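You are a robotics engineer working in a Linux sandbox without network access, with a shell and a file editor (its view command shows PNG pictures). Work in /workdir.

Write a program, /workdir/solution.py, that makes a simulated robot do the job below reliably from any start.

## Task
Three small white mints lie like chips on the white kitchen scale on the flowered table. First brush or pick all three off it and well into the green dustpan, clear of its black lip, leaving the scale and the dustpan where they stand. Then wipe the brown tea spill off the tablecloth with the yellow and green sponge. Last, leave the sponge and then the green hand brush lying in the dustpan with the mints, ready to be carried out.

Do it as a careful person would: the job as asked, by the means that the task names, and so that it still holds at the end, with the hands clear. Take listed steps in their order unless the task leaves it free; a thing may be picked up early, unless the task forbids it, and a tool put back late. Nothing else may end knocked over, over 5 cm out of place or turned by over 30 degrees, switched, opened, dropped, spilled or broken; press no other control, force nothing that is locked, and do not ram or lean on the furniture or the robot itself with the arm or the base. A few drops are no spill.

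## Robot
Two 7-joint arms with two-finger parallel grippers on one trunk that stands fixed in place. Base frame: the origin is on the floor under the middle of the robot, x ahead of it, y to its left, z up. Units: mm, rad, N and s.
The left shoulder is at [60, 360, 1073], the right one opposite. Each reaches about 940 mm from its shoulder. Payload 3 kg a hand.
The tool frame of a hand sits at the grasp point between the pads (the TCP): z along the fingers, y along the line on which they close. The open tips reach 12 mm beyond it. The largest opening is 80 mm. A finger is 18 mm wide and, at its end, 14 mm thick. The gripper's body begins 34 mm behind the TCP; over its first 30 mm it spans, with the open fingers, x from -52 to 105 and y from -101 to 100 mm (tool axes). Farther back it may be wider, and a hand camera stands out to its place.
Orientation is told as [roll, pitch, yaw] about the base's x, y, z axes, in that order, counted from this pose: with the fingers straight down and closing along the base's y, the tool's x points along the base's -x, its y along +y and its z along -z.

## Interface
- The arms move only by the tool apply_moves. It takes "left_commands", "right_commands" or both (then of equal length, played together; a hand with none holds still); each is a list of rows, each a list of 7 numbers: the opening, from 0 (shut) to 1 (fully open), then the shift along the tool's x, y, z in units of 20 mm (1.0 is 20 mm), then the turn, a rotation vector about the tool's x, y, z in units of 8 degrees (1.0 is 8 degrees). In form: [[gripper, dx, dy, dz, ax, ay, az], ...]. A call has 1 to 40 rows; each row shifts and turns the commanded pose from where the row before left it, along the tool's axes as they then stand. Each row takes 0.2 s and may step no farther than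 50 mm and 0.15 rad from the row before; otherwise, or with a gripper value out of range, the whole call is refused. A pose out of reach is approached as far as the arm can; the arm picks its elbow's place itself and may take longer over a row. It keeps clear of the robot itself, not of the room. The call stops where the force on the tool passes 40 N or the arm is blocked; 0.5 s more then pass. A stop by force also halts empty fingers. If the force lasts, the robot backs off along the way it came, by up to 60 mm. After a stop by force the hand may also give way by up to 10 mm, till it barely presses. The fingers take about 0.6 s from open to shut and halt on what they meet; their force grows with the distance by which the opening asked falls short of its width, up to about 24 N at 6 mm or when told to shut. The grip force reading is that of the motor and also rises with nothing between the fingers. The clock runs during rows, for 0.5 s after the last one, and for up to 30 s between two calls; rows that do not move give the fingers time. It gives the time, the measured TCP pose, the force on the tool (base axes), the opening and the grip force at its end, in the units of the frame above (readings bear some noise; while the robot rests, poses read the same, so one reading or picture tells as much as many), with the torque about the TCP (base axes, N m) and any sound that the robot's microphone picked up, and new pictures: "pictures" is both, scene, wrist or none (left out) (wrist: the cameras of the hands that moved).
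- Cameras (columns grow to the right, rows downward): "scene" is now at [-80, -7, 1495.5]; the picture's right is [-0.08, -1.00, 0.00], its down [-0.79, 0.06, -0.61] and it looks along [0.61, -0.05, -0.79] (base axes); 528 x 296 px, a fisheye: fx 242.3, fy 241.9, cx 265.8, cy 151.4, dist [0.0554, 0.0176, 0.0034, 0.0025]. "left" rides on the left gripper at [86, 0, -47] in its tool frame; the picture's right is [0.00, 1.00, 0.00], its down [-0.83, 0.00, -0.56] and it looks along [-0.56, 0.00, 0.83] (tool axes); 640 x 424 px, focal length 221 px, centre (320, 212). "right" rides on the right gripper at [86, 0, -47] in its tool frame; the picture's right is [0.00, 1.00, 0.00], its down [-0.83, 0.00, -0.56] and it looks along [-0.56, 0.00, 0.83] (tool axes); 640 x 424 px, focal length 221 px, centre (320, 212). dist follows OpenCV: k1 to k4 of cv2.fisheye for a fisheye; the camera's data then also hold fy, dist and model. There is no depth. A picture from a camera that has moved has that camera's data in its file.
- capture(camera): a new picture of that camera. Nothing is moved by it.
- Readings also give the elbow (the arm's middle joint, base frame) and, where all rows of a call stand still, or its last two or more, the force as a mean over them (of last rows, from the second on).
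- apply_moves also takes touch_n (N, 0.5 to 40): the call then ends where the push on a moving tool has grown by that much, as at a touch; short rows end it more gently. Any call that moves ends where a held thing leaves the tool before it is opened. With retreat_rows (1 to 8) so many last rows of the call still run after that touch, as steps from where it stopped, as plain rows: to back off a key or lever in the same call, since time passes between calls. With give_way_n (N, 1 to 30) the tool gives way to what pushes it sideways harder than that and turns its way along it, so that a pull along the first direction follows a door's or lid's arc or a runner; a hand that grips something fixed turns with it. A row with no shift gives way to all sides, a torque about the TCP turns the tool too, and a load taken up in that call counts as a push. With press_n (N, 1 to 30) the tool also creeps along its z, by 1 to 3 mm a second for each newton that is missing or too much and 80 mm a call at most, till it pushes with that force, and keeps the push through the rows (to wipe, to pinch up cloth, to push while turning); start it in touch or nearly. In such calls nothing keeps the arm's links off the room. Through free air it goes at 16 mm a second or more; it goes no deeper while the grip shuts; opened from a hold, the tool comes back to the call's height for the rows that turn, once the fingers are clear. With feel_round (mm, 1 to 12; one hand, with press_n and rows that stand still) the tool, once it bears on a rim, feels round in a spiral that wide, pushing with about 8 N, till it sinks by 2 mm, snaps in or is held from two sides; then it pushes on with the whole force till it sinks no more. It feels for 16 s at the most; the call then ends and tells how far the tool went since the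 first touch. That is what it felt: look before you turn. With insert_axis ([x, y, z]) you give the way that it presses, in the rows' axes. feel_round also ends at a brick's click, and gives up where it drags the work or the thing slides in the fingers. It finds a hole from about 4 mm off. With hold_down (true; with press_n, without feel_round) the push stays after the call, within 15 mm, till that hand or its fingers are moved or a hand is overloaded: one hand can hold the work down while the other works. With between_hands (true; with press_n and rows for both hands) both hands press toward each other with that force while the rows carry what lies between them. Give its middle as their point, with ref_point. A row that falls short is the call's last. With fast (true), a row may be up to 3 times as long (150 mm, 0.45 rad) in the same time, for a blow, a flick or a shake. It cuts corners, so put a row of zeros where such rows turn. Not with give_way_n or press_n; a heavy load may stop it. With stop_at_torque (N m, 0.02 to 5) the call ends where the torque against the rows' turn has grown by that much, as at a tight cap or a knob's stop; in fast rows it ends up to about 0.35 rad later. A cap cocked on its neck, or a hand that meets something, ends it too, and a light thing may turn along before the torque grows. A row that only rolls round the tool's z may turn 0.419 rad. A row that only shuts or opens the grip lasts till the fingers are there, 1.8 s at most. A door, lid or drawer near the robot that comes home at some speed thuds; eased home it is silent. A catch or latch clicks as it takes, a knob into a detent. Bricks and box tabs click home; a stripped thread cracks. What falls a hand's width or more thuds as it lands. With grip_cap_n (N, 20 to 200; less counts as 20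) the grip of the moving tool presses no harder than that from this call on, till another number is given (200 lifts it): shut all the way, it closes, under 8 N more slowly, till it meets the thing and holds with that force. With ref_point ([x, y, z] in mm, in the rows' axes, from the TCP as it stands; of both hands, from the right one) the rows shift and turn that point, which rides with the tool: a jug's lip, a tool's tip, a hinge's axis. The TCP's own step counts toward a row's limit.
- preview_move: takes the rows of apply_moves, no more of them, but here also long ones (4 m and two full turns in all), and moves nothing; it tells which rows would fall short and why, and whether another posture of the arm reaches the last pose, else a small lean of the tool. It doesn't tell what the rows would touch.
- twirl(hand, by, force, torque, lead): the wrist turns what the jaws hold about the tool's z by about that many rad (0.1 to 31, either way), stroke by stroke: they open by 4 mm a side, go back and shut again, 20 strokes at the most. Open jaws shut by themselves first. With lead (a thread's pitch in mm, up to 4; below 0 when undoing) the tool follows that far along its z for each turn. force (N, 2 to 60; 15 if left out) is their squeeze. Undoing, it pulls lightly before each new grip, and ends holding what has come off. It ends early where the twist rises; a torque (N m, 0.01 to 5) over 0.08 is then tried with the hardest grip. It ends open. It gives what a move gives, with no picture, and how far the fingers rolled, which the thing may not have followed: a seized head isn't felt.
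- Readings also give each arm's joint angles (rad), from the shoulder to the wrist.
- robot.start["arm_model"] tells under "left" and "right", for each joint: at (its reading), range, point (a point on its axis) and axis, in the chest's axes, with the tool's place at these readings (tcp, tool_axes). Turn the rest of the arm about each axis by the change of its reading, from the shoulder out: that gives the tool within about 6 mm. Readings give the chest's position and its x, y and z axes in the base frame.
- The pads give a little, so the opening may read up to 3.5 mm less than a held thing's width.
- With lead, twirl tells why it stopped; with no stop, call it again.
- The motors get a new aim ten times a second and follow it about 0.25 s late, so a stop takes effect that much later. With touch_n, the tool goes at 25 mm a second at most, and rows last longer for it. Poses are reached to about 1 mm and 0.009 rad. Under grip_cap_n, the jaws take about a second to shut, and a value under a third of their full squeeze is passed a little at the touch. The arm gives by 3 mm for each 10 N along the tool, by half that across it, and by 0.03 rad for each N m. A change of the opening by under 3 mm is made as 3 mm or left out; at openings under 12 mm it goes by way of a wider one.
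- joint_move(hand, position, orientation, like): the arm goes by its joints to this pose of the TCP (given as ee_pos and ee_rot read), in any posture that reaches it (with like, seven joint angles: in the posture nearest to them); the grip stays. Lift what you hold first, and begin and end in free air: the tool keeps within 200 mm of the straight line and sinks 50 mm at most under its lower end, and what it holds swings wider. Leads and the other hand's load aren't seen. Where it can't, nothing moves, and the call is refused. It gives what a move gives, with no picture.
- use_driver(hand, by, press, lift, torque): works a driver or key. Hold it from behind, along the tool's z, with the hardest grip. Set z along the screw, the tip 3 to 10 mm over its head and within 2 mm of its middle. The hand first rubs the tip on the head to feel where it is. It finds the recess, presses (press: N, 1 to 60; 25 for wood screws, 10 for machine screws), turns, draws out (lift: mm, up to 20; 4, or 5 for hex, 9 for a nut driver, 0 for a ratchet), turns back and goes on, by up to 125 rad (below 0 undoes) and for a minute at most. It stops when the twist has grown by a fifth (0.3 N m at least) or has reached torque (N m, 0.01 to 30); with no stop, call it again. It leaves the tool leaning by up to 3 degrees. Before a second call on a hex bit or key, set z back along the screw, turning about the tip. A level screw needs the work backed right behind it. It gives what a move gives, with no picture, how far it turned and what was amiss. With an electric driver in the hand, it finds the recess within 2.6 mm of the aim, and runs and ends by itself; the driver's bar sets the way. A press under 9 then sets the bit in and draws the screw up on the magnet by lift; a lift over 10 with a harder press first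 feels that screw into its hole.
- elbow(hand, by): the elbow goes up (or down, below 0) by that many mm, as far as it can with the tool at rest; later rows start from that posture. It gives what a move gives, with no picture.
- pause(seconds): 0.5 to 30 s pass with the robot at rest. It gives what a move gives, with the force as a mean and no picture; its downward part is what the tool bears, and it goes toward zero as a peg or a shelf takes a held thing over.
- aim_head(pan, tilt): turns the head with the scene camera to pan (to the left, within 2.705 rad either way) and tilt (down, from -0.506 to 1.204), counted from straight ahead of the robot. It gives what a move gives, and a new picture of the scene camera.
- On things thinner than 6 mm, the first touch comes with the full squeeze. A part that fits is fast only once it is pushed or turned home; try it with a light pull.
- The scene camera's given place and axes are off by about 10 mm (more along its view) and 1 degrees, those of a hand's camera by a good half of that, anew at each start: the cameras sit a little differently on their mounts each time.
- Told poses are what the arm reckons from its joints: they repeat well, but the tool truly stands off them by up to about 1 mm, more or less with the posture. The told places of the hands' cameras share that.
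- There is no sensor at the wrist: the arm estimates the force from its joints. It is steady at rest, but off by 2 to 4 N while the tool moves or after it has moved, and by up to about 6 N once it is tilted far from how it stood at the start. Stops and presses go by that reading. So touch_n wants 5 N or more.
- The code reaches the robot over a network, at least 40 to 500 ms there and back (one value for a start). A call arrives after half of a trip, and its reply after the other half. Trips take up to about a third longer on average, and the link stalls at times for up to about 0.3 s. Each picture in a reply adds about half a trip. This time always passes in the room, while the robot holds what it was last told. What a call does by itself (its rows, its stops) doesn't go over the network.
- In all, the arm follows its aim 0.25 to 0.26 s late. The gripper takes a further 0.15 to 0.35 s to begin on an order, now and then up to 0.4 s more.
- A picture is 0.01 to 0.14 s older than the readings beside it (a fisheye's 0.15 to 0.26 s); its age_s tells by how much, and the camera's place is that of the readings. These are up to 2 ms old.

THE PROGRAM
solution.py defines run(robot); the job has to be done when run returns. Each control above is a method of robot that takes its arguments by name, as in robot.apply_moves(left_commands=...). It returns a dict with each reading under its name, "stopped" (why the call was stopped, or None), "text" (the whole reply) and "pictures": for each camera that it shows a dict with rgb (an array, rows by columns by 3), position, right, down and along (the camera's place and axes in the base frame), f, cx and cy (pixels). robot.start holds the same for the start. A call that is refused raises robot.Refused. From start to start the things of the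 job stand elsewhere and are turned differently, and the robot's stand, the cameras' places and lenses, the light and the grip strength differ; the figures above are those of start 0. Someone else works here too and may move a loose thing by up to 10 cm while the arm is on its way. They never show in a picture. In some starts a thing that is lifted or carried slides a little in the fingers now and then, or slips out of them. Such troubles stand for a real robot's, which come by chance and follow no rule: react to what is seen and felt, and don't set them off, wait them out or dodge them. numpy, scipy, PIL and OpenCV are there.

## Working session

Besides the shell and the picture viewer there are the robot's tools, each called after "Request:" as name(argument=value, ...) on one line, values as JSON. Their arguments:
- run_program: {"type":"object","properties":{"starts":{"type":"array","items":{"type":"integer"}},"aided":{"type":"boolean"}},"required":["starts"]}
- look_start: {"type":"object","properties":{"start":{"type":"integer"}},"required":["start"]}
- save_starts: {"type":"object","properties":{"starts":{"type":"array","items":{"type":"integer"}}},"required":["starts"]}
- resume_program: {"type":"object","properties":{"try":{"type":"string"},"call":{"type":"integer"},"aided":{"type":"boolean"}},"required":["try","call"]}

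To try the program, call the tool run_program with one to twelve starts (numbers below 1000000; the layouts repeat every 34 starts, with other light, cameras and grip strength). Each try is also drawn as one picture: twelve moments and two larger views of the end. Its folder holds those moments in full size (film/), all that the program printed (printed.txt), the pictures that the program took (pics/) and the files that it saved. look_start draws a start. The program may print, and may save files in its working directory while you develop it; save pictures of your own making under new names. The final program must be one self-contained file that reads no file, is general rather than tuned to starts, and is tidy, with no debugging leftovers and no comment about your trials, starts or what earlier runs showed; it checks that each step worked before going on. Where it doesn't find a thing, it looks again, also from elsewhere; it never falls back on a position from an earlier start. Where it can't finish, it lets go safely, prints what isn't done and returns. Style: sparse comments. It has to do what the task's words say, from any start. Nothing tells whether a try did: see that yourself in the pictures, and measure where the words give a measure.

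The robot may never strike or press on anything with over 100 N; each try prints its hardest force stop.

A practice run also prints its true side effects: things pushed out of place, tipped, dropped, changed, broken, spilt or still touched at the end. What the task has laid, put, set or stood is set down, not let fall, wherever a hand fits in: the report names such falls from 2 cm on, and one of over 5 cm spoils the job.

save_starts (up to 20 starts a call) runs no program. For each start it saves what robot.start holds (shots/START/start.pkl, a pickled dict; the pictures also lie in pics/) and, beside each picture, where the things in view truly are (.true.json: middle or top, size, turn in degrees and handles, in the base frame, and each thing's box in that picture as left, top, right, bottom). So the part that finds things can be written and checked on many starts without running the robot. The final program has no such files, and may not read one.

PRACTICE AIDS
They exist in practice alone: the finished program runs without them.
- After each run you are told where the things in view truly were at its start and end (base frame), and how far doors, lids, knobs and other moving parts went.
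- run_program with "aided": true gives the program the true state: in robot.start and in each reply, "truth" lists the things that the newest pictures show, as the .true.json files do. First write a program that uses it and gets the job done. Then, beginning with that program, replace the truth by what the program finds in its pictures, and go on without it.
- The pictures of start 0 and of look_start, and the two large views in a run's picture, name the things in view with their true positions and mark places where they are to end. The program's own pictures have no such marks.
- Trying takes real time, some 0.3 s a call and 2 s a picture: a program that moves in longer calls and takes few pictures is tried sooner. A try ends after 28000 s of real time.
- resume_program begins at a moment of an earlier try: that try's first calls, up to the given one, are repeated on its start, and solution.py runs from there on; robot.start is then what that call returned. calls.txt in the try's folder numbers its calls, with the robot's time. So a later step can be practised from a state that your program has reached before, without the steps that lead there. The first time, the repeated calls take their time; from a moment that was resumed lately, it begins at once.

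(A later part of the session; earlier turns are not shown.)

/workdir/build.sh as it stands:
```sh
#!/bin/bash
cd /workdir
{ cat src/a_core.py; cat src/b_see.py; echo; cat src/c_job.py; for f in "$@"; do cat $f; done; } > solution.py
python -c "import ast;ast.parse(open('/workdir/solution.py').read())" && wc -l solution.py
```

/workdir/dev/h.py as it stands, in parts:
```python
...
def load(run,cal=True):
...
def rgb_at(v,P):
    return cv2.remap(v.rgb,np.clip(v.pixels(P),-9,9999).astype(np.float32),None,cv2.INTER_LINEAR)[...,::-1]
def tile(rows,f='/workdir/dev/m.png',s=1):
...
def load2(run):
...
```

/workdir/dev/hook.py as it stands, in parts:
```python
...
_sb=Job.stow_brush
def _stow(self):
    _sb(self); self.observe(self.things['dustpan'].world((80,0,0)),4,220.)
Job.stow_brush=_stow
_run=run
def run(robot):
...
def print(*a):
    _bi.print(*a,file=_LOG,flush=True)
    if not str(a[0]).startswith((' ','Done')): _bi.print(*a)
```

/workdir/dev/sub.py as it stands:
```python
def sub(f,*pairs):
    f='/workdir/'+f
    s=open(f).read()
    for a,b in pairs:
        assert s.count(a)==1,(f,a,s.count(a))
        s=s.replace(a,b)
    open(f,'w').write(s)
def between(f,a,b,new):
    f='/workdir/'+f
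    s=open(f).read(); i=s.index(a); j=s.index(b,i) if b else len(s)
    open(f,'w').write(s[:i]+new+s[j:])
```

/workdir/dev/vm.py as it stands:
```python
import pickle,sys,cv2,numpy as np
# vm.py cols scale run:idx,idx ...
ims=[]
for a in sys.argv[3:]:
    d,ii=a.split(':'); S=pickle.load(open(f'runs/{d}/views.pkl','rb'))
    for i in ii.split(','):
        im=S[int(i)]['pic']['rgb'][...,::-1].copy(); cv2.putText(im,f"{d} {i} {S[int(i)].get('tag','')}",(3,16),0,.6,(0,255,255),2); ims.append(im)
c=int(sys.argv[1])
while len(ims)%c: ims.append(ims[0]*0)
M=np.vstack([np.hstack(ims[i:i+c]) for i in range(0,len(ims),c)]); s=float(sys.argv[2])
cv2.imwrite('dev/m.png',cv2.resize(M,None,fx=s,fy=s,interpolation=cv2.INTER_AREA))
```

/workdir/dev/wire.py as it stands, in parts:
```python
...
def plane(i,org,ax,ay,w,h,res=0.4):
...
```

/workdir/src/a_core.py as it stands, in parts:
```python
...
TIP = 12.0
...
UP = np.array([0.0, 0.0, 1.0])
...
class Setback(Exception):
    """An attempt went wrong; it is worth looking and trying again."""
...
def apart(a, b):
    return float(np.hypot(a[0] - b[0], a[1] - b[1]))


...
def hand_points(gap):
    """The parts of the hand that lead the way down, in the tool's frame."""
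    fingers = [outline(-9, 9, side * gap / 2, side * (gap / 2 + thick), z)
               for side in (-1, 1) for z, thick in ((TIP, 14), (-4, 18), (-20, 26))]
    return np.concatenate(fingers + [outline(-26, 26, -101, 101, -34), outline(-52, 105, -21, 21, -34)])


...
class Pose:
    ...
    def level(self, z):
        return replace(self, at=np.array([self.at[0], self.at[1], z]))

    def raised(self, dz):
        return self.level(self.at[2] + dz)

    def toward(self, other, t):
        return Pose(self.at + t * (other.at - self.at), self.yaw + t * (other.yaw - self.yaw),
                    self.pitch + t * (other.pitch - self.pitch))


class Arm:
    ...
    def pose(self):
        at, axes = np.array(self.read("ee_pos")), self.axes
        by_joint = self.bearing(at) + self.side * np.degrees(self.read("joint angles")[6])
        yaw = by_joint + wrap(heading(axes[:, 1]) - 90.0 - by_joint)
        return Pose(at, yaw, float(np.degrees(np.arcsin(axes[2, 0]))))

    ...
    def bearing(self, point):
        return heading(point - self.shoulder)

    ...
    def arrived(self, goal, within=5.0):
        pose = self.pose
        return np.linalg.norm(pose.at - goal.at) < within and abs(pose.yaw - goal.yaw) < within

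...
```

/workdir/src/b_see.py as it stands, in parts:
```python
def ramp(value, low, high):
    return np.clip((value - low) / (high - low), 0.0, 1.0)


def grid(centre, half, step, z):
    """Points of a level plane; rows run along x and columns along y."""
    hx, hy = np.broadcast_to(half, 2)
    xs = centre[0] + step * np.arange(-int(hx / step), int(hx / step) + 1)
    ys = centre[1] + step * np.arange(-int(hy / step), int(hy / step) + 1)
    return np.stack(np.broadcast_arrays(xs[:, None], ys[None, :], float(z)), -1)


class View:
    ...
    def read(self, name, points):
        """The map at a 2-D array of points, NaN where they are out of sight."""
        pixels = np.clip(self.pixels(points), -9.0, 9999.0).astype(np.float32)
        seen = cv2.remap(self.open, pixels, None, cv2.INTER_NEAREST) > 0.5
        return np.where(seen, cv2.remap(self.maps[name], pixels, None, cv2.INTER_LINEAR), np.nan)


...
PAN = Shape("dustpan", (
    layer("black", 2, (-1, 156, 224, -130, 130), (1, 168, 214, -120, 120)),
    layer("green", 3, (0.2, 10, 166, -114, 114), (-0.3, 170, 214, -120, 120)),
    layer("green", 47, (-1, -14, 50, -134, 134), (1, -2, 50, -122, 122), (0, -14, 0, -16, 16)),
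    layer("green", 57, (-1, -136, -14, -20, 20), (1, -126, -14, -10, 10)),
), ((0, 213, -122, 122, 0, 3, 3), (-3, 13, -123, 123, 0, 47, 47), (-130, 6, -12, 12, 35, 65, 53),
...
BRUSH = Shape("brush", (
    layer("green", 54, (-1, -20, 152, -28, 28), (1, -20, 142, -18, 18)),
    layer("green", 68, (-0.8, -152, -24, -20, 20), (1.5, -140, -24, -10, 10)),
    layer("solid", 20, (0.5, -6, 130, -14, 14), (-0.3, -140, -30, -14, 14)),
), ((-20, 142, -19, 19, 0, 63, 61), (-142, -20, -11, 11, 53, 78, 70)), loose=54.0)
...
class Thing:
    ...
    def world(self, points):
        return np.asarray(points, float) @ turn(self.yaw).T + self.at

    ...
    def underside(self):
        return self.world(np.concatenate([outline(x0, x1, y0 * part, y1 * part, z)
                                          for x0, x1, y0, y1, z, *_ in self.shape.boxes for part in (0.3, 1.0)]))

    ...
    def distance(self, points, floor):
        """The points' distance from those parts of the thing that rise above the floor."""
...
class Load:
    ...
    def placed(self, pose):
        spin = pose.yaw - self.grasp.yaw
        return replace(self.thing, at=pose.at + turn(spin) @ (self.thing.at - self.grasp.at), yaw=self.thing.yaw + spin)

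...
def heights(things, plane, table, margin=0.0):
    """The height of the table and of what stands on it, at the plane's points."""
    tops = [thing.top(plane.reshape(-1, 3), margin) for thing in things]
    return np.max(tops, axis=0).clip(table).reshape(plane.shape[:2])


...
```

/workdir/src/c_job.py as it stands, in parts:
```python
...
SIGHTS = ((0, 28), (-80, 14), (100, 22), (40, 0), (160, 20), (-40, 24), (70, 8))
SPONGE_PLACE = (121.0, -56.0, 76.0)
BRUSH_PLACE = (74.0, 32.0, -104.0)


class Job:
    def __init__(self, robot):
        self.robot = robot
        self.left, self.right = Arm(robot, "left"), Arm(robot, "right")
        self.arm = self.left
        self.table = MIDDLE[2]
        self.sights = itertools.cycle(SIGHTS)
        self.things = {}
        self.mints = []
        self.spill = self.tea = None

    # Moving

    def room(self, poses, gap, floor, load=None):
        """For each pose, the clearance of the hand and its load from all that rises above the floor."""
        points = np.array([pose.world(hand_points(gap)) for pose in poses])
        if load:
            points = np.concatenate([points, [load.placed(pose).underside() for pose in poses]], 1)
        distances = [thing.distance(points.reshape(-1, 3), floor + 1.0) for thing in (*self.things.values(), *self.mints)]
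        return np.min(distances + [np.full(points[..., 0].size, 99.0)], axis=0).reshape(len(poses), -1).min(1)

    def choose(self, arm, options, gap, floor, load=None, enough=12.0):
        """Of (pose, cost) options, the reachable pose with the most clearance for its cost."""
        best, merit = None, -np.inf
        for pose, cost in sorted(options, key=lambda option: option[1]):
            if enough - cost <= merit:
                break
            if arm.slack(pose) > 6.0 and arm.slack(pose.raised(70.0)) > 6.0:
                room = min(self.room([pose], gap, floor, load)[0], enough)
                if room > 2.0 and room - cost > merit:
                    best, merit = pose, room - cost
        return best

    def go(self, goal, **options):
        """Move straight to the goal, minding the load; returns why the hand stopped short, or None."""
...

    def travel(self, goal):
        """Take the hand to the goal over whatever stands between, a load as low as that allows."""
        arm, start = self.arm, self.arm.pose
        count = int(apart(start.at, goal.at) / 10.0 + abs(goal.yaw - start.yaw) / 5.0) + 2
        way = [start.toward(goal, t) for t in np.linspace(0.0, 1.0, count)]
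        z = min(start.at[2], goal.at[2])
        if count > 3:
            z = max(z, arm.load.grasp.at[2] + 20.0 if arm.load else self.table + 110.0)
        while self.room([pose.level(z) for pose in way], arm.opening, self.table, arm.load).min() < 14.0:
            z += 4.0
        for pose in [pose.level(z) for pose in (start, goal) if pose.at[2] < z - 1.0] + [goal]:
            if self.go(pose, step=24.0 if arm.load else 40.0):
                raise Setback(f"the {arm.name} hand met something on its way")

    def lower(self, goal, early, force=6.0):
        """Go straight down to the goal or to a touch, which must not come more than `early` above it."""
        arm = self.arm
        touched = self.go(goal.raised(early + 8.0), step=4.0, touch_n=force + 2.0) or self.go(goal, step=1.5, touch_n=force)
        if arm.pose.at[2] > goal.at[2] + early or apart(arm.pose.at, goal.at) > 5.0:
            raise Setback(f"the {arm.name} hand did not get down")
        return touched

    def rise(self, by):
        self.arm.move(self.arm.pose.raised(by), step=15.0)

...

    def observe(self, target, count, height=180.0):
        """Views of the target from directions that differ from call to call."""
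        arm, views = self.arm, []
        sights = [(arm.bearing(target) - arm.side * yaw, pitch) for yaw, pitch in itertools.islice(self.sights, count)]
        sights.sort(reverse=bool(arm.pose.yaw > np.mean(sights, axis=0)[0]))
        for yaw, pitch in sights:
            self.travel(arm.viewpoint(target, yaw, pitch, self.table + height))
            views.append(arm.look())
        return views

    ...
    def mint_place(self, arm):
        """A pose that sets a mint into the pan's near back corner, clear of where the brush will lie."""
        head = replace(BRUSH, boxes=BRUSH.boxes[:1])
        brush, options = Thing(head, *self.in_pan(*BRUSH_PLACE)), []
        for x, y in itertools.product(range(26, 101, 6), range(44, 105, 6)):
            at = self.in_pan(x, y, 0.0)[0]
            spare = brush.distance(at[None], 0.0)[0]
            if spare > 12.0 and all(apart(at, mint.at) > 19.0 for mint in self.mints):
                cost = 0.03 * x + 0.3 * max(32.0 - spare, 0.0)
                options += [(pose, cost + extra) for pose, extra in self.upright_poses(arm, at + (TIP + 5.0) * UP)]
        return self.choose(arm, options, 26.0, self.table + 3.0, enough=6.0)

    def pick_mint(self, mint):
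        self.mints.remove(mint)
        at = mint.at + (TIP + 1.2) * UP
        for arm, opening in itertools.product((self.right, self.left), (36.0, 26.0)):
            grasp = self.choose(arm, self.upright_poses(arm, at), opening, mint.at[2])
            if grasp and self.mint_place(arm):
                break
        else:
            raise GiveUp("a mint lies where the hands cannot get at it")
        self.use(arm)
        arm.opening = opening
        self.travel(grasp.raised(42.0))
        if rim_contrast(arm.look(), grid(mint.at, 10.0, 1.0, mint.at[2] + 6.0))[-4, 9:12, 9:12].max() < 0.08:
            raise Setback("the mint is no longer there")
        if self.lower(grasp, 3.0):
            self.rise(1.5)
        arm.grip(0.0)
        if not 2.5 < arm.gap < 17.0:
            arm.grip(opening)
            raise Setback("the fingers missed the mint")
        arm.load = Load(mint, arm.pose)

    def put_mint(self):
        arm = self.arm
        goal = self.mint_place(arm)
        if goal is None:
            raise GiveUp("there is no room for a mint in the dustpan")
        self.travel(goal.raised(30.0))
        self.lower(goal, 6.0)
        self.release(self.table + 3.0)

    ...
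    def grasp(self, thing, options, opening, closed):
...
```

Request:
run_program(starts=[7,14,11,12], aided=true)

```text
start 7: the program ran to its end; ended at 1034 s after 483 calls; force stops 0; side effects: sponge was laid on the spill, not wiped over it; picture: runs/012_start7/film.png
truly, at the start (base frame, mm): mint middle [545.0, -282.0, 771.0], turned 114.0 degrees; dustpan middle [550.0, 142.0, 782.0], turned 90.0 degrees; mint middle [482.0, -228.0, 771.0], turned -99.0 degrees; mint middle [625.0, -227.0, 771.0], turned 123.0 degrees; sponge middle [470.0, -80.0, 766.0]; hand brush middle [750.0, 10.0, 789.0], turned 90.0 degrees; kitchen scale middle [570.0, -260.0, 759.0], turned 90.0 degrees; kitchen scale tare button middle [656.0, -205.0, 769.0], slid to -0.0 (shut 0.0, open 2.0); single paper bucket middle [853.0, -241.0, 824.0], turned 101.0 degrees; marker pen middle [800.0, 190.0, 759.0], turned 102.0 degrees; plastic bag middle [784.0, -465.0, 760.0]; tied handle middle [772.0, 415.0, 836.0]; paper bucket middle [748.0, -650.0, 840.0], turned 90.0 degrees; paper bucket middle [748.0, -650.0, 832.0], turned 30.0 degrees; paper bucket middle [748.0, -650.0, 824.0], turned 105.0 degrees; packing sleeve middle [748.0, -650.0, 845.0]
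truly, at the end (base frame, mm): mint middle [545.0, -283.0, 771.0], turned 145.0 degrees; dustpan middle [550.0, 142.0, 782.0], turned 90.0 degrees; mint middle [494.0, -237.0, 771.0], turned -95.0 degrees; mint middle [637.0, -230.0, 771.0], turned 127.0 degrees; sponge middle [470.0, -80.0, 766.0]; hand brush middle [750.0, 10.0, 789.0], turned 90.0 degrees; kitchen scale middle [592.0, -268.0, 759.0], turned 95.0 degrees; kitchen scale tare button middle [673.0, -206.0, 769.0], slid to -0.0 (shut 0.0, open 2.0); single paper bucket middle [853.0, -241.0, 824.0], turned 101.0 degrees; plastic bag middle [784.0, -465.0, 760.0]; packing sleeve middle [748.0, -650.0, 845.0]; paper bucket middle [748.0, -650.0, 824.0], turned 105.0 degrees; paper bucket middle [748.0, -650.0, 832.0], turned 30.0 degrees; paper bucket middle [748.0, -650.0, 840.0], turned 90.0 degrees
truly, parts that move: kitchen scale tare button slides from 0 (shut) to 2 (open) mm: -0 at the start, -0 to -0 on the way, -0 at the end

start 14: the program ran to its end; ended at 940 s after 483 calls; force stops 0; side effects: sponge was laid on the spill, not wiped over it; picture: runs/012_start14/film.png
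truly, at the start (base frame, mm): mint middle [478.0, -145.0, 771.0], turned -93.0 degrees; dustpan middle [550.0, 192.0, 782.0], turned 90.0 degrees; mint middle [499.0, -288.0, 771.0], turned 147.0 degrees; mint middle [501.0, -260.0, 771.0], turned -2.0 degrees; sponge middle [446.0, -32.0, 766.0]; hand brush middle [750.0, 60.0, 789.0], turned 90.0 degrees; paper bucket middle [748.0, -600.0, 840.0], turned 90.0 degrees; paper bucket middle [748.0, -600.0, 832.0], turned 30.0 degrees; paper bucket middle [748.0, -600.0, 824.0], turned 105.0 degrees; packing sleeve middle [748.0, -600.0, 845.0]; kitchen scale middle [570.0, -210.0, 759.0], turned 90.0 degrees; marker pen middle [800.0, 240.0, 759.0], turned 102.0 degrees; plastic bag middle [784.0, -415.0, 760.0]; kitchen scale tare button middle [656.0, -155.0, 769.0], slid to -0.0 (shut 0.0, open 2.0); single paper bucket middle [853.0, -191.0, 824.0], turned 101.0 degrees
truly, at the end (base frame, mm): mint middle [475.0, -147.0, 771.0], turned -38.0 degrees; dustpan middle [550.0, 192.0, 782.0], turned 90.0 degrees; mint middle [497.0, -286.0, 771.0], turned 147.0 degrees; mint middle [499.0, -258.0, 771.0], turned -2.0 degrees; sponge middle [446.0, -32.0, 766.0]; hand brush middle [750.0, 60.0, 789.0], turned 90.0 degrees; kitchen scale middle [568.0, -208.0, 759.0], turned 89.0 degrees; kitchen scale tare button middle [655.0, -154.0, 769.0], slid to -0.0 (shut 0.0, open 2.0); single paper bucket middle [853.0, -191.0, 824.0], turned 101.0 degrees; plastic bag middle [784.0, -415.0, 760.0]
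truly, parts that move: kitchen scale tare button slides from 0 (shut) to 2 (open) mm: -0 at the start, -0 to -0 on the way, -0 at the end

start 11: the program ran to its end; ended at 1026 s after 481 calls; force stops 0; side effects: sponge was laid on the spill, not wiped over it; picture: runs/012_start11/film.png
truly, at the start (base frame, mm): mint middle [537.0, -103.0, 771.0], turned 87.0 degrees; dustpan middle [600.0, 242.0, 782.0], turned 90.0 degrees; mint middle [621.0, -217.0, 771.0], turned 173.0 degrees; mint middle [616.0, -154.0, 771.0], turned 28.0 degrees; sponge middle [543.0, 4.0, 766.0]; hand brush middle [800.0, 110.0, 789.0], turned 90.0 degrees; kitchen scale middle [620.0, -160.0, 759.0], turned 90.0 degrees; kitchen scale tare button middle [706.0, -105.0, 769.0], slid to -0.0 (shut 0.0, open 2.0)
truly, at the end (base frame, mm): mint middle [538.0, -103.0, 771.0], turned 87.0 degrees; dustpan middle [600.0, 242.0, 782.0], turned 90.0 degrees; mint middle [622.0, -217.0, 771.0], turned 173.0 degrees; mint middle [614.0, -157.0, 771.0], turned 50.0 degrees; sponge middle [543.0, 4.0, 766.0]; hand brush middle [800.0, 110.0, 789.0], turned 90.0 degrees; kitchen scale middle [621.0, -160.0, 759.0], turned 90.0 degrees; kitchen scale tare button middle [707.0, -105.0, 769.0], slid to -0.0 (shut 0.0, open 2.0); single paper bucket middle [903.0, -141.0, 824.0], turned 101.0 degrees; plastic bag middle [834.0, -365.0, 760.0]; packing sleeve middle [798.0, -550.0, 845.0]; paper bucket middle [798.0, -550.0, 824.0], turned 105.0 degrees; paper bucket middle [798.0, -550.0, 832.0], turned 30.0 degrees; paper bucket middle [798.0, -550.0, 840.0], turned 90.0 degrees
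truly, parts that move: kitchen scale tare button slides from 0 (shut) to 2 (open) mm: -0 at the start, -0 to -0 on the way, -0 at the end

start 12: the program ran to its end; ended at 969 s after 483 calls; force stops 1, the hardest at 40 N; side effects: sponge was laid on the spill, not wiped over it; picture: runs/012_start12/film.png
truly, at the start (base frame, mm): mint middle [557.0, -202.0, 771.0], turned -140.0 degrees; dustpan middle [550.0, 192.0, 782.0], turned 90.0 degrees; mint middle [475.0, -284.0, 771.0], turned -68.0 degrees; mint middle [607.0, -212.0, 771.0], turned -73.0 degrees; sponge middle [505.0, -60.0, 766.0]; hand brush middle [730.0, 194.0, 789.0], turned -85.0 degrees; kitchen scale middle [570.0, -210.0, 759.0], turned 90.0 degrees; marker pen middle [800.0, 240.0, 759.0], turned 102.0 degrees; kitchen scale tare button middle [656.0, -155.0, 769.0], slid to -0.0 (shut 0.0, open 2.0); tied handle middle [772.0, 465.0, 836.0]; long loose string middle [926.0, 156.0, 766.0]; finished bucket middle [770.0, 465.0, 825.0], turned 160.0 degrees; long loose string middle [937.0, 174.0, 762.0]; long loose string middle [928.0, 78.0, 760.0]; single paper bucket middle [853.0, -191.0, 824.0], turned 101.0 degrees; plastic bag middle [784.0, -415.0, 760.0]
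truly, at the end (base frame, mm): mint middle [559.0, -202.0, 771.0], turned -138.0 degrees; dustpan middle [550.0, 192.0, 782.0], turned 90.0 degrees; mint middle [473.0, -286.0, 771.0], turned -67.0 degrees; mint middle [609.0, -211.0, 771.0], turned -71.0 degrees; sponge middle [505.0, -60.0, 766.0]; hand brush middle [730.0, 194.0, 789.0], turned -85.0 degrees; kitchen scale middle [572.0, -210.0, 759.0], turned 92.0 degrees; kitchen scale tare button middle [656.0, -152.0, 769.0], slid to -0.0 (shut 0.0, open 2.0); plastic bag middle [784.0, -415.0, 760.0]; single paper bucket middle [853.0, -191.0, 824.0], turned 101.0 degrees; packing sleeve middle [748.0, -600.0, 845.0]; paper bucket middle [748.0, -600.0, 840.0], turned 90.0 degrees
truly, parts that move: kitchen scale tare button slides from 0 (shut) to 2 (open) mm: -0 at the start, -0 to -0 on the way, -0 at the end
```

```bash
cd /workdir && wc -l runs/012*/log.txt; python - <<'E'
import glob,collections
D=collections.defaultdict(list)
for f in sorted(glob.glob('runs/012*/log.txt')):
    for l in open(f):
        dz,off,mode,z0,gf,g0,g1,r=l.split()
        creep=-(float(r))-(float(z0)-771)
        D[(mode,dz,off)].append('X' if float(g1)<3 else '%.0f'%creep)
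for k in sorted(D): print(k,' '.join(D[k]))
E
```

```text
  48 runs/012_start11/log.txt
  48 runs/012_start12/log.txt
  48 runs/012_start14/log.txt
  48 runs/012_start7/log.txt
 192 total
('fast', '0.0', '0') 0 3 -0 0 -0 0 1 2 2 -0 0 -0
('fast', '0.0', '4') 2 -0 0 0 0 -0 1 0 0 0 1 1
('fast', '1.5', '0') -0 2 X 0 -1 -0 -0 -0 0 0 -0 0
('fast', '1.5', '4') 1 1 0 -0 0 0 2 -0 0 0 2 1
('slow', '0.0', '0') -1 -0 -0 0 -0 1 -0 -0 0 0 -0 0
('slow', '0.0', '4') 0 -0 3 -0 -0 0 0 -0 -1 1 1 1
('slow', '1.5', '0') 0 0 2 -0 0 -1 0 -0 -0 2 -0 -1
('slow', '1.5', '4') 0 3 -0 -0 -0 -0 1 0 -0 -0 0 1
('spin', '0.0', '0') 0 0 1 0 -1 -0 -0 -0 1 -0 -0 -0
('spin', '0.0', '4') -0 3 0 -0 -0 0 -0 -0 -0 2 -0 1
('spin', '1.5', '0') 0 1 -0 -0 0 -1 1 0 -0 0 -1 -0
('spin', '1.5', '4') 2 X 0 0 -0 0 0 -1 2 -1 -0 -0
('still', '0.0', '0') -1 -1 0 0 0 0 0 0 -1 0 0 -0
('still', '0.0', '4') 0 0 0 0 -0 -0 0 -1 -1 1 0 -0
('still', '1.5', '0') -0 1 0 0 0 -0 -0 -0 2 0 -0 -1
('still', '1.5', '4') -0 -0 0 0 -0 -0 -1 1 -0 0 -0 0
```

```bash
cd /workdir && python dev/vm.py 2 0.8 009_start2:-4,-3,-2,-1 009_start19:-4,-1; python - <<'E'
import json,glob
f=glob.glob('/workdir/shots/*/pics/*right*.true.json')[0]
for t in json.load(open(f)) if isinstance(json.load(open(f)),list) else json.load(open(f))['things']:
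    if t['name'] in('mint','sponge','hand brush','dustpan'): print(t)
E
```

```text
{'name': 'mint', 'centre': [627.0, -146.0, 771.0], 'size': [13.0, 13.0, 6.0], 'yaw': 141.0, 'tilt': 0, 'foot_top_z': [768.0, 774.0], 'box': [405, 167, 413, 175]}
{'name': 'dustpan', 'centre': [550.0, 192.0, 782.0], 'size': [343.0, 245.0, 64.0], 'yaw': 90.0, 'tilt': 0, 'foot_top_z': [750.0, 814.0], 'handles': [[550.0, 73.0, 799.0]], 'box': [533, 38, 640, 200]}
{'name': 'mint', 'centre': [477.0, -187.0, 771.0], 'size': [13.0, 13.0, 6.0], 'yaw': -30.0, 'tilt': 0, 'foot_top_z': [768.0, 774.0], 'box': [400, 72, 409, 82]}
{'name': 'mint', 'centre': [623.0, -216.0, 771.0], 'size': [13.0, 13.0, 6.0], 'yaw': -126.0, 'tilt': 0, 'foot_top_z': [768.0, 774.0], 'box': [368, 165, 376, 172]}
{'name': 'sponge', 'centre': [515.0, -39.0, 766.0], 'corners': [[464.0, -21.0, 779.0], [479.0, -79.0, 753.0], [566.0, -57.0, 753.0], [551.0, 1.0, 767.0]], 'top_z': 782.0, 'box': [462, 66, 527, 140]}
{'name': 'hand brush', 'centre': [750.0, 59.0, 789.0], 'size': [284.0, 36.0, 78.0], 'yaw': 90.0, 'tilt': 0, 'foot_top_z': [750.0, 828.0], 'handles': [[750.0, -26.0, 813.0]], 'box': [434, 225, 574, 243]}
```

View /workdir/dev/m.png

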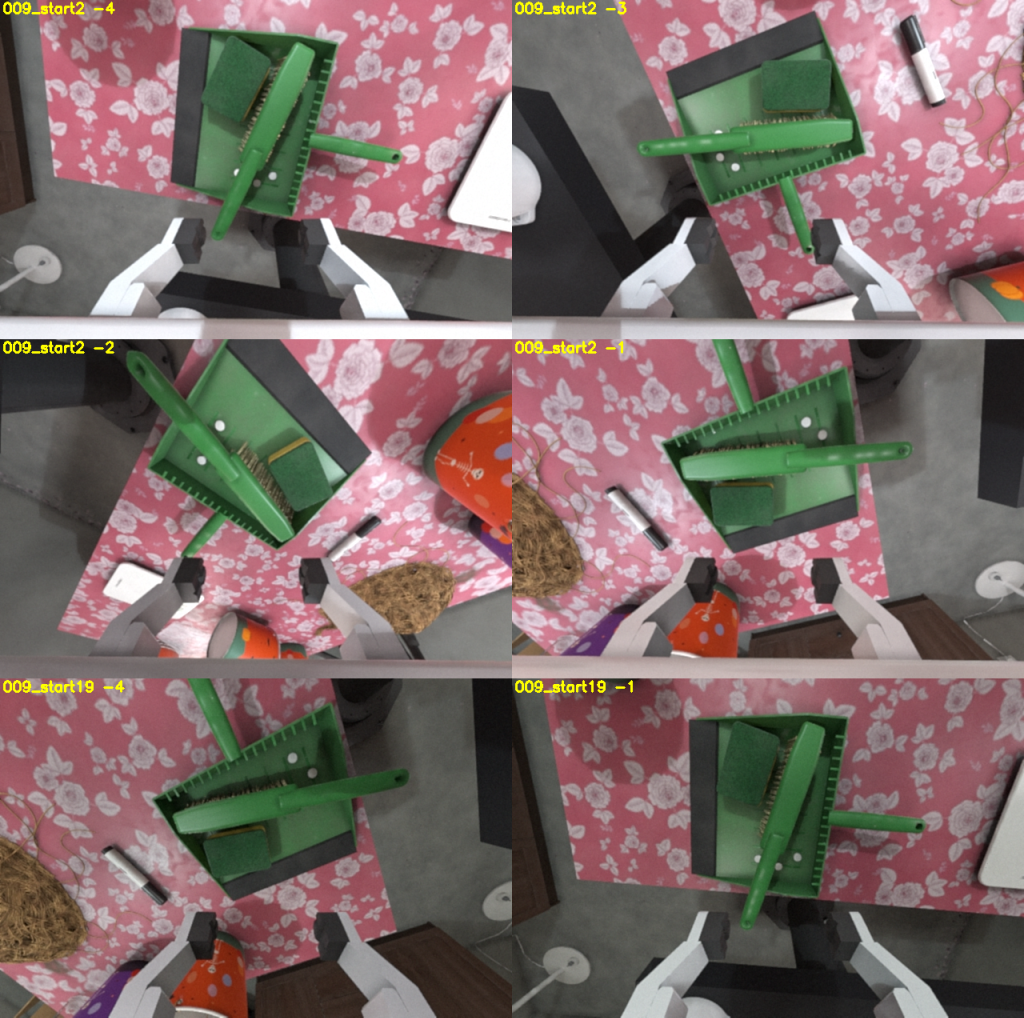

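```bash
cd /workdir && for f in runs/012*/log.txt; do awk '{c=-$8-($4-771); printf "%s ", ($7<3?"X":sprintf("%.0f",c+0.001))}' $f | sed 's/-0/0/g'; echo; done
cat > dev/t14.py <<'E'
import sys,glob; sys.path.insert(0,'dev')
from h import *
for run in sorted(glob.glob('runs/009*')):
    run=run.split('/')[1]; V=load2(run); T={t['name']:t for v in V[-4:] for t in v.truth}
    pan=Thing(PAN,np.array([T['dustpan']['centre'][0],T['dustpan']['centre'][1]-42,750.]),90.)
    sp=np.array(T['sponge']['centre'],float); br=Thing(BRUSH,np.array([*T['hand brush']['centre'][:2],753.]),T['hand brush']['yaw'])
    out=[]
    for name,P in (('sp',grid(sp,14,2,785.)),('pan',pan.world(grid((150,70),(12,30),2,3))),('br',br.world(grid((60,0),(50,8),2,62)))):
        d=np.array([np.nanmedian(v.read('blue',P)-v.read('red',P)) for v in V[-4:]]); r=np.array([np.nanmedian(v.read('red',P)) for v in V[-4:]]); l=np.array([np.nanmedian(v.read('light',P)) for v in V[-4:]])
        out.append('%s b-r %.2f..%.2f r %.2f l %.2f..%.2f'%(name,np.nanmin(d),np.nanmax(d),np.nanmean(r),np.nanmin(l),np.nanmax(l)))
    v=V[-1]; cloth=(v.maps['pink']*v.open>.5)&(v.maps['red']>.5)
    print(run[4:],' | '.join(out),'cloth b %.2f r %.2f'%(np.median(v.maps['blue'][cloth]),np.median(v.maps['red'][cloth])))
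E
python dev/t14.py
```

```text
0 0 -1 0 0 2 -1 0 0 -1 2 0 X 1 1 1 0 0 2 0 0 X 1 0 1 0 1 0 0 1 0 0 0 0 3 1 0 2 3 3 0 0 0 0 0 0 0 3 
0 0 0 0 0 0 0 0 -1 0 0 0 0 0 0 0 0 0 0 0 0 0 0 0 0 0 0 0 0 0 0 -1 0 0 1 0 0 0 0 0 -1 0 0 0 0 0 0 0 
0 -1 1 0 0 0 -1 0 0 1 0 2 1 0 0 -1 0 1 0 1 0 0 0 0 0 2 0 1 0 0 0 0 0 0 0 0 0 2 1 -1 0 0 -1 2 0 0 -1 2 
0 0 0 0 1 0 0 -1 2 0 0 0 0 0 0 0 0 1 0 0 0 0 0 0 0 0 -1 2 2 0 1 0 1 -1 0 0 1 1 1 1 0 0 0 0 0 1 0 -1 
start10 sp b-r 0.12..0.13 r -0.53 l -0.24..0.09 | pan b-r -0.02..-0.01 r -0.39 l 0.06..0.43 | br b-r 0.06..0.07 r -0.55 l 0.30..0.58 cloth b 0.12 r 0.56
start11 sp b-r 0.10..0.11 r -0.53 l -0.10..-0.04 | pan b-r -0.07..-0.06 r -0.23 l 0.41..0.65 | br b-r 0.05..0.05 r -0.61 l 0.25..0.47 cloth b 0.13 r 0.60
start14 sp b-r 0.02..0.02 r -0.49 l -0.14..-0.06 | pan b-r -0.12..-0.12 r -0.24 l 0.14..0.57 | br b-r -0.04..-0.02 r -0.57 l 0.28..0.44 cloth b 0.08 r 0.63
start15 sp b-r 0.10..0.11 r -0.55 l -0.14..0.17 | pan b-r -0.04..-0.03 r -0.37 l 0.15..0.57 | br b-r 0.02..0.04 r -0.57 l 0.30..0.63 cloth b 0.08 r 0.56
start16 sp b-r 0.12..0.13 r -0.54 l -0.24..0.04 | pan b-r -0.03..-0.02 r -0.42 l 0.05..0.36 | br b-r 0.03..0.06 r -0.54 l 0.31..0.58 cloth b 0.10 r 0.57
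start17 sp b-r 0.06..0.07 r -0.53 l -0.14..0.11 | pan b-r -0.10..-0.08 r -0.32 l 0.23..0.51 | br b-r 0.00..0.03 r -0.58 l 0.29..0.62 cloth b 0.07 r 0.55
start18 sp b-r 0.12..0.13 r -0.52 l -0.23..0.15 | pan b-r -0.02..-0.02 r -0.31 l 0.30..0.60 | br b-r 0.06..0.08 r -0.57 l 0.34..0.70 cloth b 0.12 r 0.54
start19 sp b-r 0.12..0.13 r -0.55 l -0.20..0.15 | pan b-r -0.02..-0.01 r -0.33 l 0.16..0.57 | br b-r 0.06..0.07 r -0.58 l 0.31..0.66 cloth b 0.11 r 0.59
start2 sp b-r 0.14..0.15 r -0.52 l -0.13..0.11 | pan b-r 0.01..0.02 r -0.31 l 0.25..0.53 | br b-r 0.07..0.10 r -0.56 l 0.26..0.57 cloth b 0.14 r 0.56
start35 sp b-r 0.13..0.14 r -0.58 l -0.12..0.15 | pan b-r -0.04..-0.02 r -0.36 l 0.18..0.52 | br b-r 0.06..0.09 r -0.60 l 0.28..0.64 cloth b 0.10 r 0.54
start7 sp b-r 0.16..0.16 r -0.56 l -0.12..0.01 | pan b-r 0.01..0.01 r -0.27 l 0.39..0.64 | br b-r 0.09..0.10 r -0.64 l 0.35..0.50 cloth b 0.13 r 0.57
start8 sp b-r 0.09..0.10 r -0.53 l -0.14..0.08 | pan b-r -0.04..-0.04 r -0.33 l 0.14..0.47 | br b-r 0.03..0.04 r -0.56 l 0.28..0.54 cloth b 0.09 r 0.57
```

```bash
cd /workdir && cat > dev/t15.py <<'E'
import sys,glob; sys.path.insert(0,'dev')
from h import *
rows=[]
for run in ['009_start14','009_start2','009_start11','009_start16']:
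    V=load2(run); T={t['name']:t for v in V[-4:] for t in v.truth}
    pan=Thing(PAN,np.array([T['dustpan']['centre'][0],T['dustpan']['centre'][1]-42,750.]),90.)
    P=pan.world(grid((100,0),(130,150),1.5,25.)); row=[]
    for v in (V[-1],V[-2],V[-6]):
        m=v.maps; red,blue,light=m['red'],m['blue'],m['light']
        cloth=(m['pink']*v.open>.5)&(red>.5); cb=np.median(blue[cloth])
        m['sc']=m['green']*ramp(blue-cb-red-0.2*light,-0.13,-0.06)
        m['st']=ramp(red,-0.06,0.0)*ramp(blue-cb,-0.2,-0.28)*ramp(blue-cb,-0.7,-0.6)
        row+=[rgb_at(v,P),np.nan_to_num(np.dstack([v.read('st',P)*0,v.read('sc',P),v.read('st',P)]))]
    rows.append(row)
tile(rows)
E
python dev/t15.py
```

```text
(no output)
```

View /workdir/dev/m.png

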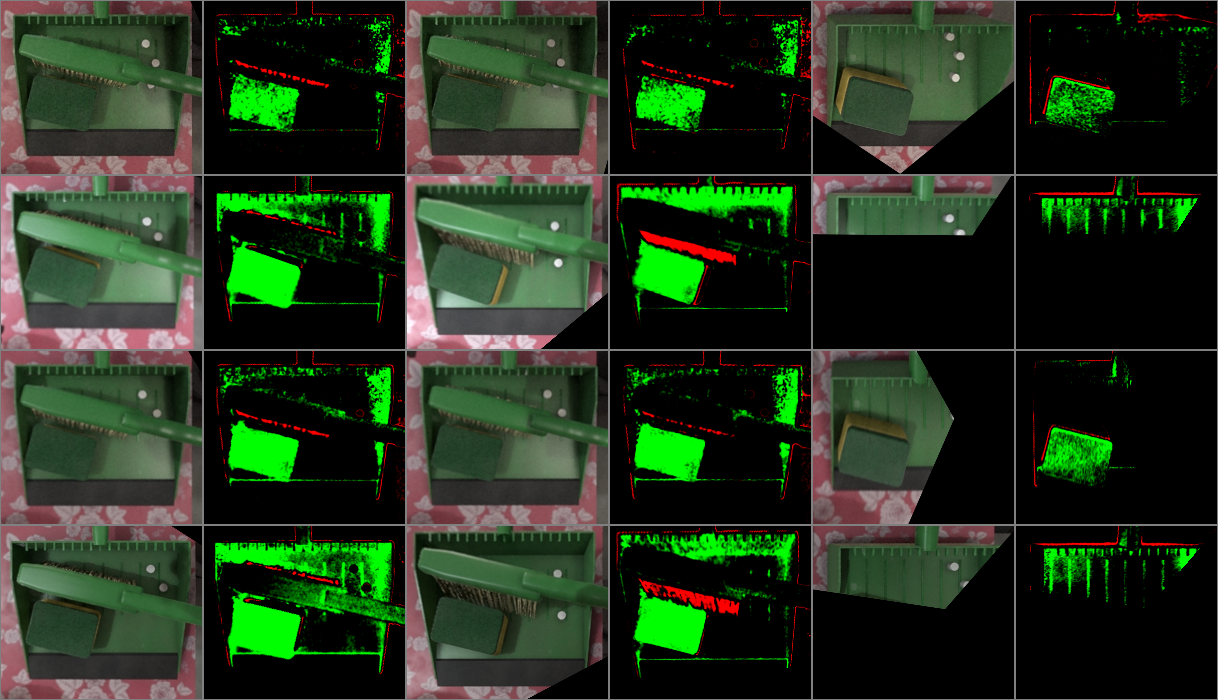

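```bash
cd /workdir && python - <<'E'
import sys; sys.path.insert(0,'dev')
from sub import *
between('src/c_job.py','    def room(self','    def choose(','''    def obstacles(self):
        return [*self.things.values(), *self.mints]

    def room(self, poses, gap, floor, load=None):
        """For each pose, the clearance of the hand and its load from all that rises above the floor."""
        points = swept(poses, gap, load)
        distances = [thing.distance(points.reshape(-1, 3), floor + 1.0) for thing in self.obstacles()]
        return np.min(distances, axis=0).reshape(len(poses), -1).min(1)

''')
between('src/c_job.py','    def travel(self','    def lower(','''    def route(self, goal):
        """The corners of a way to the goal over whatever stands between; a load is kept as low as that allows."""
        arm, start = self.arm, self.arm.pose
        count = int(apart(start.at, goal.at) / 10.0 + abs(goal.yaw - start.yaw) / 5.0) + 2
        way = [start.toward(goal, t).level(0.0) for t in np.linspace(0.0, 1.0, count)]
        points = swept(way, arm.opening, arm.load)
        need = (heights(self.obstacles(), points, self.table + 14.0, 12.0) - points[..., 2]).max(1) + 8.0
        need = ndimage.maximum_filter1d(need, 3).clip(min(start.at[2], goal.at[2]))
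        if not arm.load:
            z = max(need.max(), self.table + 110.0)
            return [pose.level(z) for pose in (start, goal) if pose.at[2] < z] + [goal]
        z = terraces(need)
        steps = [way[k + (z[k + 1] < z[k])].level(level) for k in np.flatnonzero(np.diff(z)) for level in z[k:k + 2]]
        return [start.level(z[0]), *steps, goal.level(z[-1]), goal]

    def travel(self, goal):
        arm = self.arm
        for corner in self.route(goal):
            if not arm.arrived(corner, 2.0) and self.go(corner, step=24.0 if arm.load else 40.0):
                raise Setback(f"the {arm.name} hand met something on its way")

''')
sub('src/c_job.py',
('''BRUSH_PLACE = (74.0, 32.0, -104.0)

''','''BRUSH_PLACE = (74.0, 32.0, -104.0)


def swept(poses, gap, load):
    """For each pose, the points of the hand and of its load that could meet something."""
    points = np.array([pose.world(hand_points(gap)) for pose in poses])
    return np.concatenate([points, [load.placed(pose).underside() for pose in poses]], 1) if load else points


def terraces(need):
    """Heights at or above those needed that rise and then fall in a few clear steps."""
    def falling(part):
        ahead = np.maximum.accumulate(part[::-1])[::-1]
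        return list(itertools.accumulate(ahead, lambda z, lower: lower if lower < z - 12.0 else z))

    peak = np.argmax(need)
    return np.array(falling(need[peak::-1])[:0:-1] + falling(need[peak:]))

'''),
('''SPONGE_PLACE = (''','''SLANTS = ((-80, -10), (0, -10), (80, -10), (160, -10))
SPONGE_PLACE = ('''),
('''    def observe(self, target, count, height=180.0):
        """Views of the target from directions that differ from call to call."""
        arm, views = self.arm, []
        sights = [(arm.bearing(target) - arm.side * yaw, pitch) for yaw, pitch in itertools.islice(self.sights, count)]
''','''    def observe(self, target, count, height, sights=None):
        """Views of the target; unless they are given, their directions differ from call to call."""
        arm, views = self.arm, []
        sights = [(arm.bearing(target) - arm.side * yaw, pitch)
                  for yaw, pitch in itertools.islice(sights or self.sights, count)]
'''),
("at + (TIP + 5.0) * UP","at + (TIP + 3.5) * UP"),
("at = mint.at + (TIP + 1.2) * UP","at = mint.at + (TIP - 0.7) * UP"),
('''        if self.lower(grasp, 3.0):
            self.rise(1.5)
''','''        self.lower(grasp, 4.0)
'''),
('''        self.travel(goal.raised(30.0))
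        self.lower(goal, 6.0)
''','''        self.travel(goal.raised(14.0))
        self.lower(goal, 6.0)
'''),
('''        touched = self.go(goal.raised(early + 8.0), step=4.0, touch_n=force + 2.0) or self.go(goal, step=1.5, touch_n=force)
''','''        near = goal.raised(early + 8.0)
        if arm.arrived(near, 3.0) or not self.go(near, step=4.0, touch_n=force + 2.0):
            self.go(goal, step=1.5, touch_n=force)
'''),
('''            raise Setback(f"the {arm.name} hand did not get down")
        return touched
''','''            raise Setback(f"the {arm.name} hand did not get down")
'''),
('''        self.travel(goal.raised(30.0))
        self.lower(goal.raised(-8.0), 20.0, 8.0)
''','''        self.travel(goal.raised(16.0))
        self.lower(goal.raised(-8.0), 16.0, 8.0)
'''),
)
sub('src/b_see.py',
('''    return np.max(tops, axis=0).clip(table).reshape(plane.shape[:2])''','''    return np.max([np.full(plane[..., 0].size, table), *tops], axis=0).reshape(plane.shape[:2])'''))
sub('dev/hook.py',
('''    _sb(self); self.observe(self.things['dustpan'].world((80,0,0)),4,220.)
Job.stow_brush=_stow
''','''    _sb(self); self.observe(self.things['dustpan'].world((90,0,0)),4,180.,SLANTS)
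Job.stow_brush=_stow
_ss=Job.stow_sponge
def _stow2(self):
    _ss(self); self.observe(self.things['sponge'].at,4,170.,SLANTS)
Job.stow_sponge=_stow2
'''))
E
cat > dev/inject.py <<'E'

# ---- injected slips ----
_INJ=dict(rng=None,done={})
_WANT=dict(mint=2,sponge=0,brush=0)
_send2=Arm.send
def _s2(self,rows,**o):
    if _INJ['rng'] is None: _INJ['rng']=np.random.default_rng(int(abs(self.robot.start['left_ee_pos'][0])*10+abs(self.robot.start['right_ee_pos'][1])*1000))
    rng=_INJ['rng']; name=self.load and self.load.thing.shape.name
    if name and not o and len(rows)>5 and _INJ['done'].get(name,0)<_WANT[name] and self.pose.at[2]>self.load.grasp.at[2]+5 and rng.random()<0.6 and (name!='sponge' or _INJ.get('wiped')):
        _INJ['done'][name]=_INJ['done'].get(name,0)+1
        k=int(rng.integers(0,len(rows)-3)); op=self.load.thing.shape.loose/80
        new=[list(r) for r in rows[:k+4]]
        for r in new[k:]: r[0]=op
        print('INJECT',name,k,len(rows))
        _send2(self,new); _send2(self,[[op]+[0.]*6]*3); _send2(self,[self.still])
        return 'the held thing left the tool'
    return _send2(self,rows,**o)
Arm.send=_s2
_w=Job.wipe
def _w2(self):
    _w(self); _INJ['wiped']=True
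Job.wipe=_w2
E
./build.sh dev/hook.py dev/inject.py
```

```text
1069 solution.py
```

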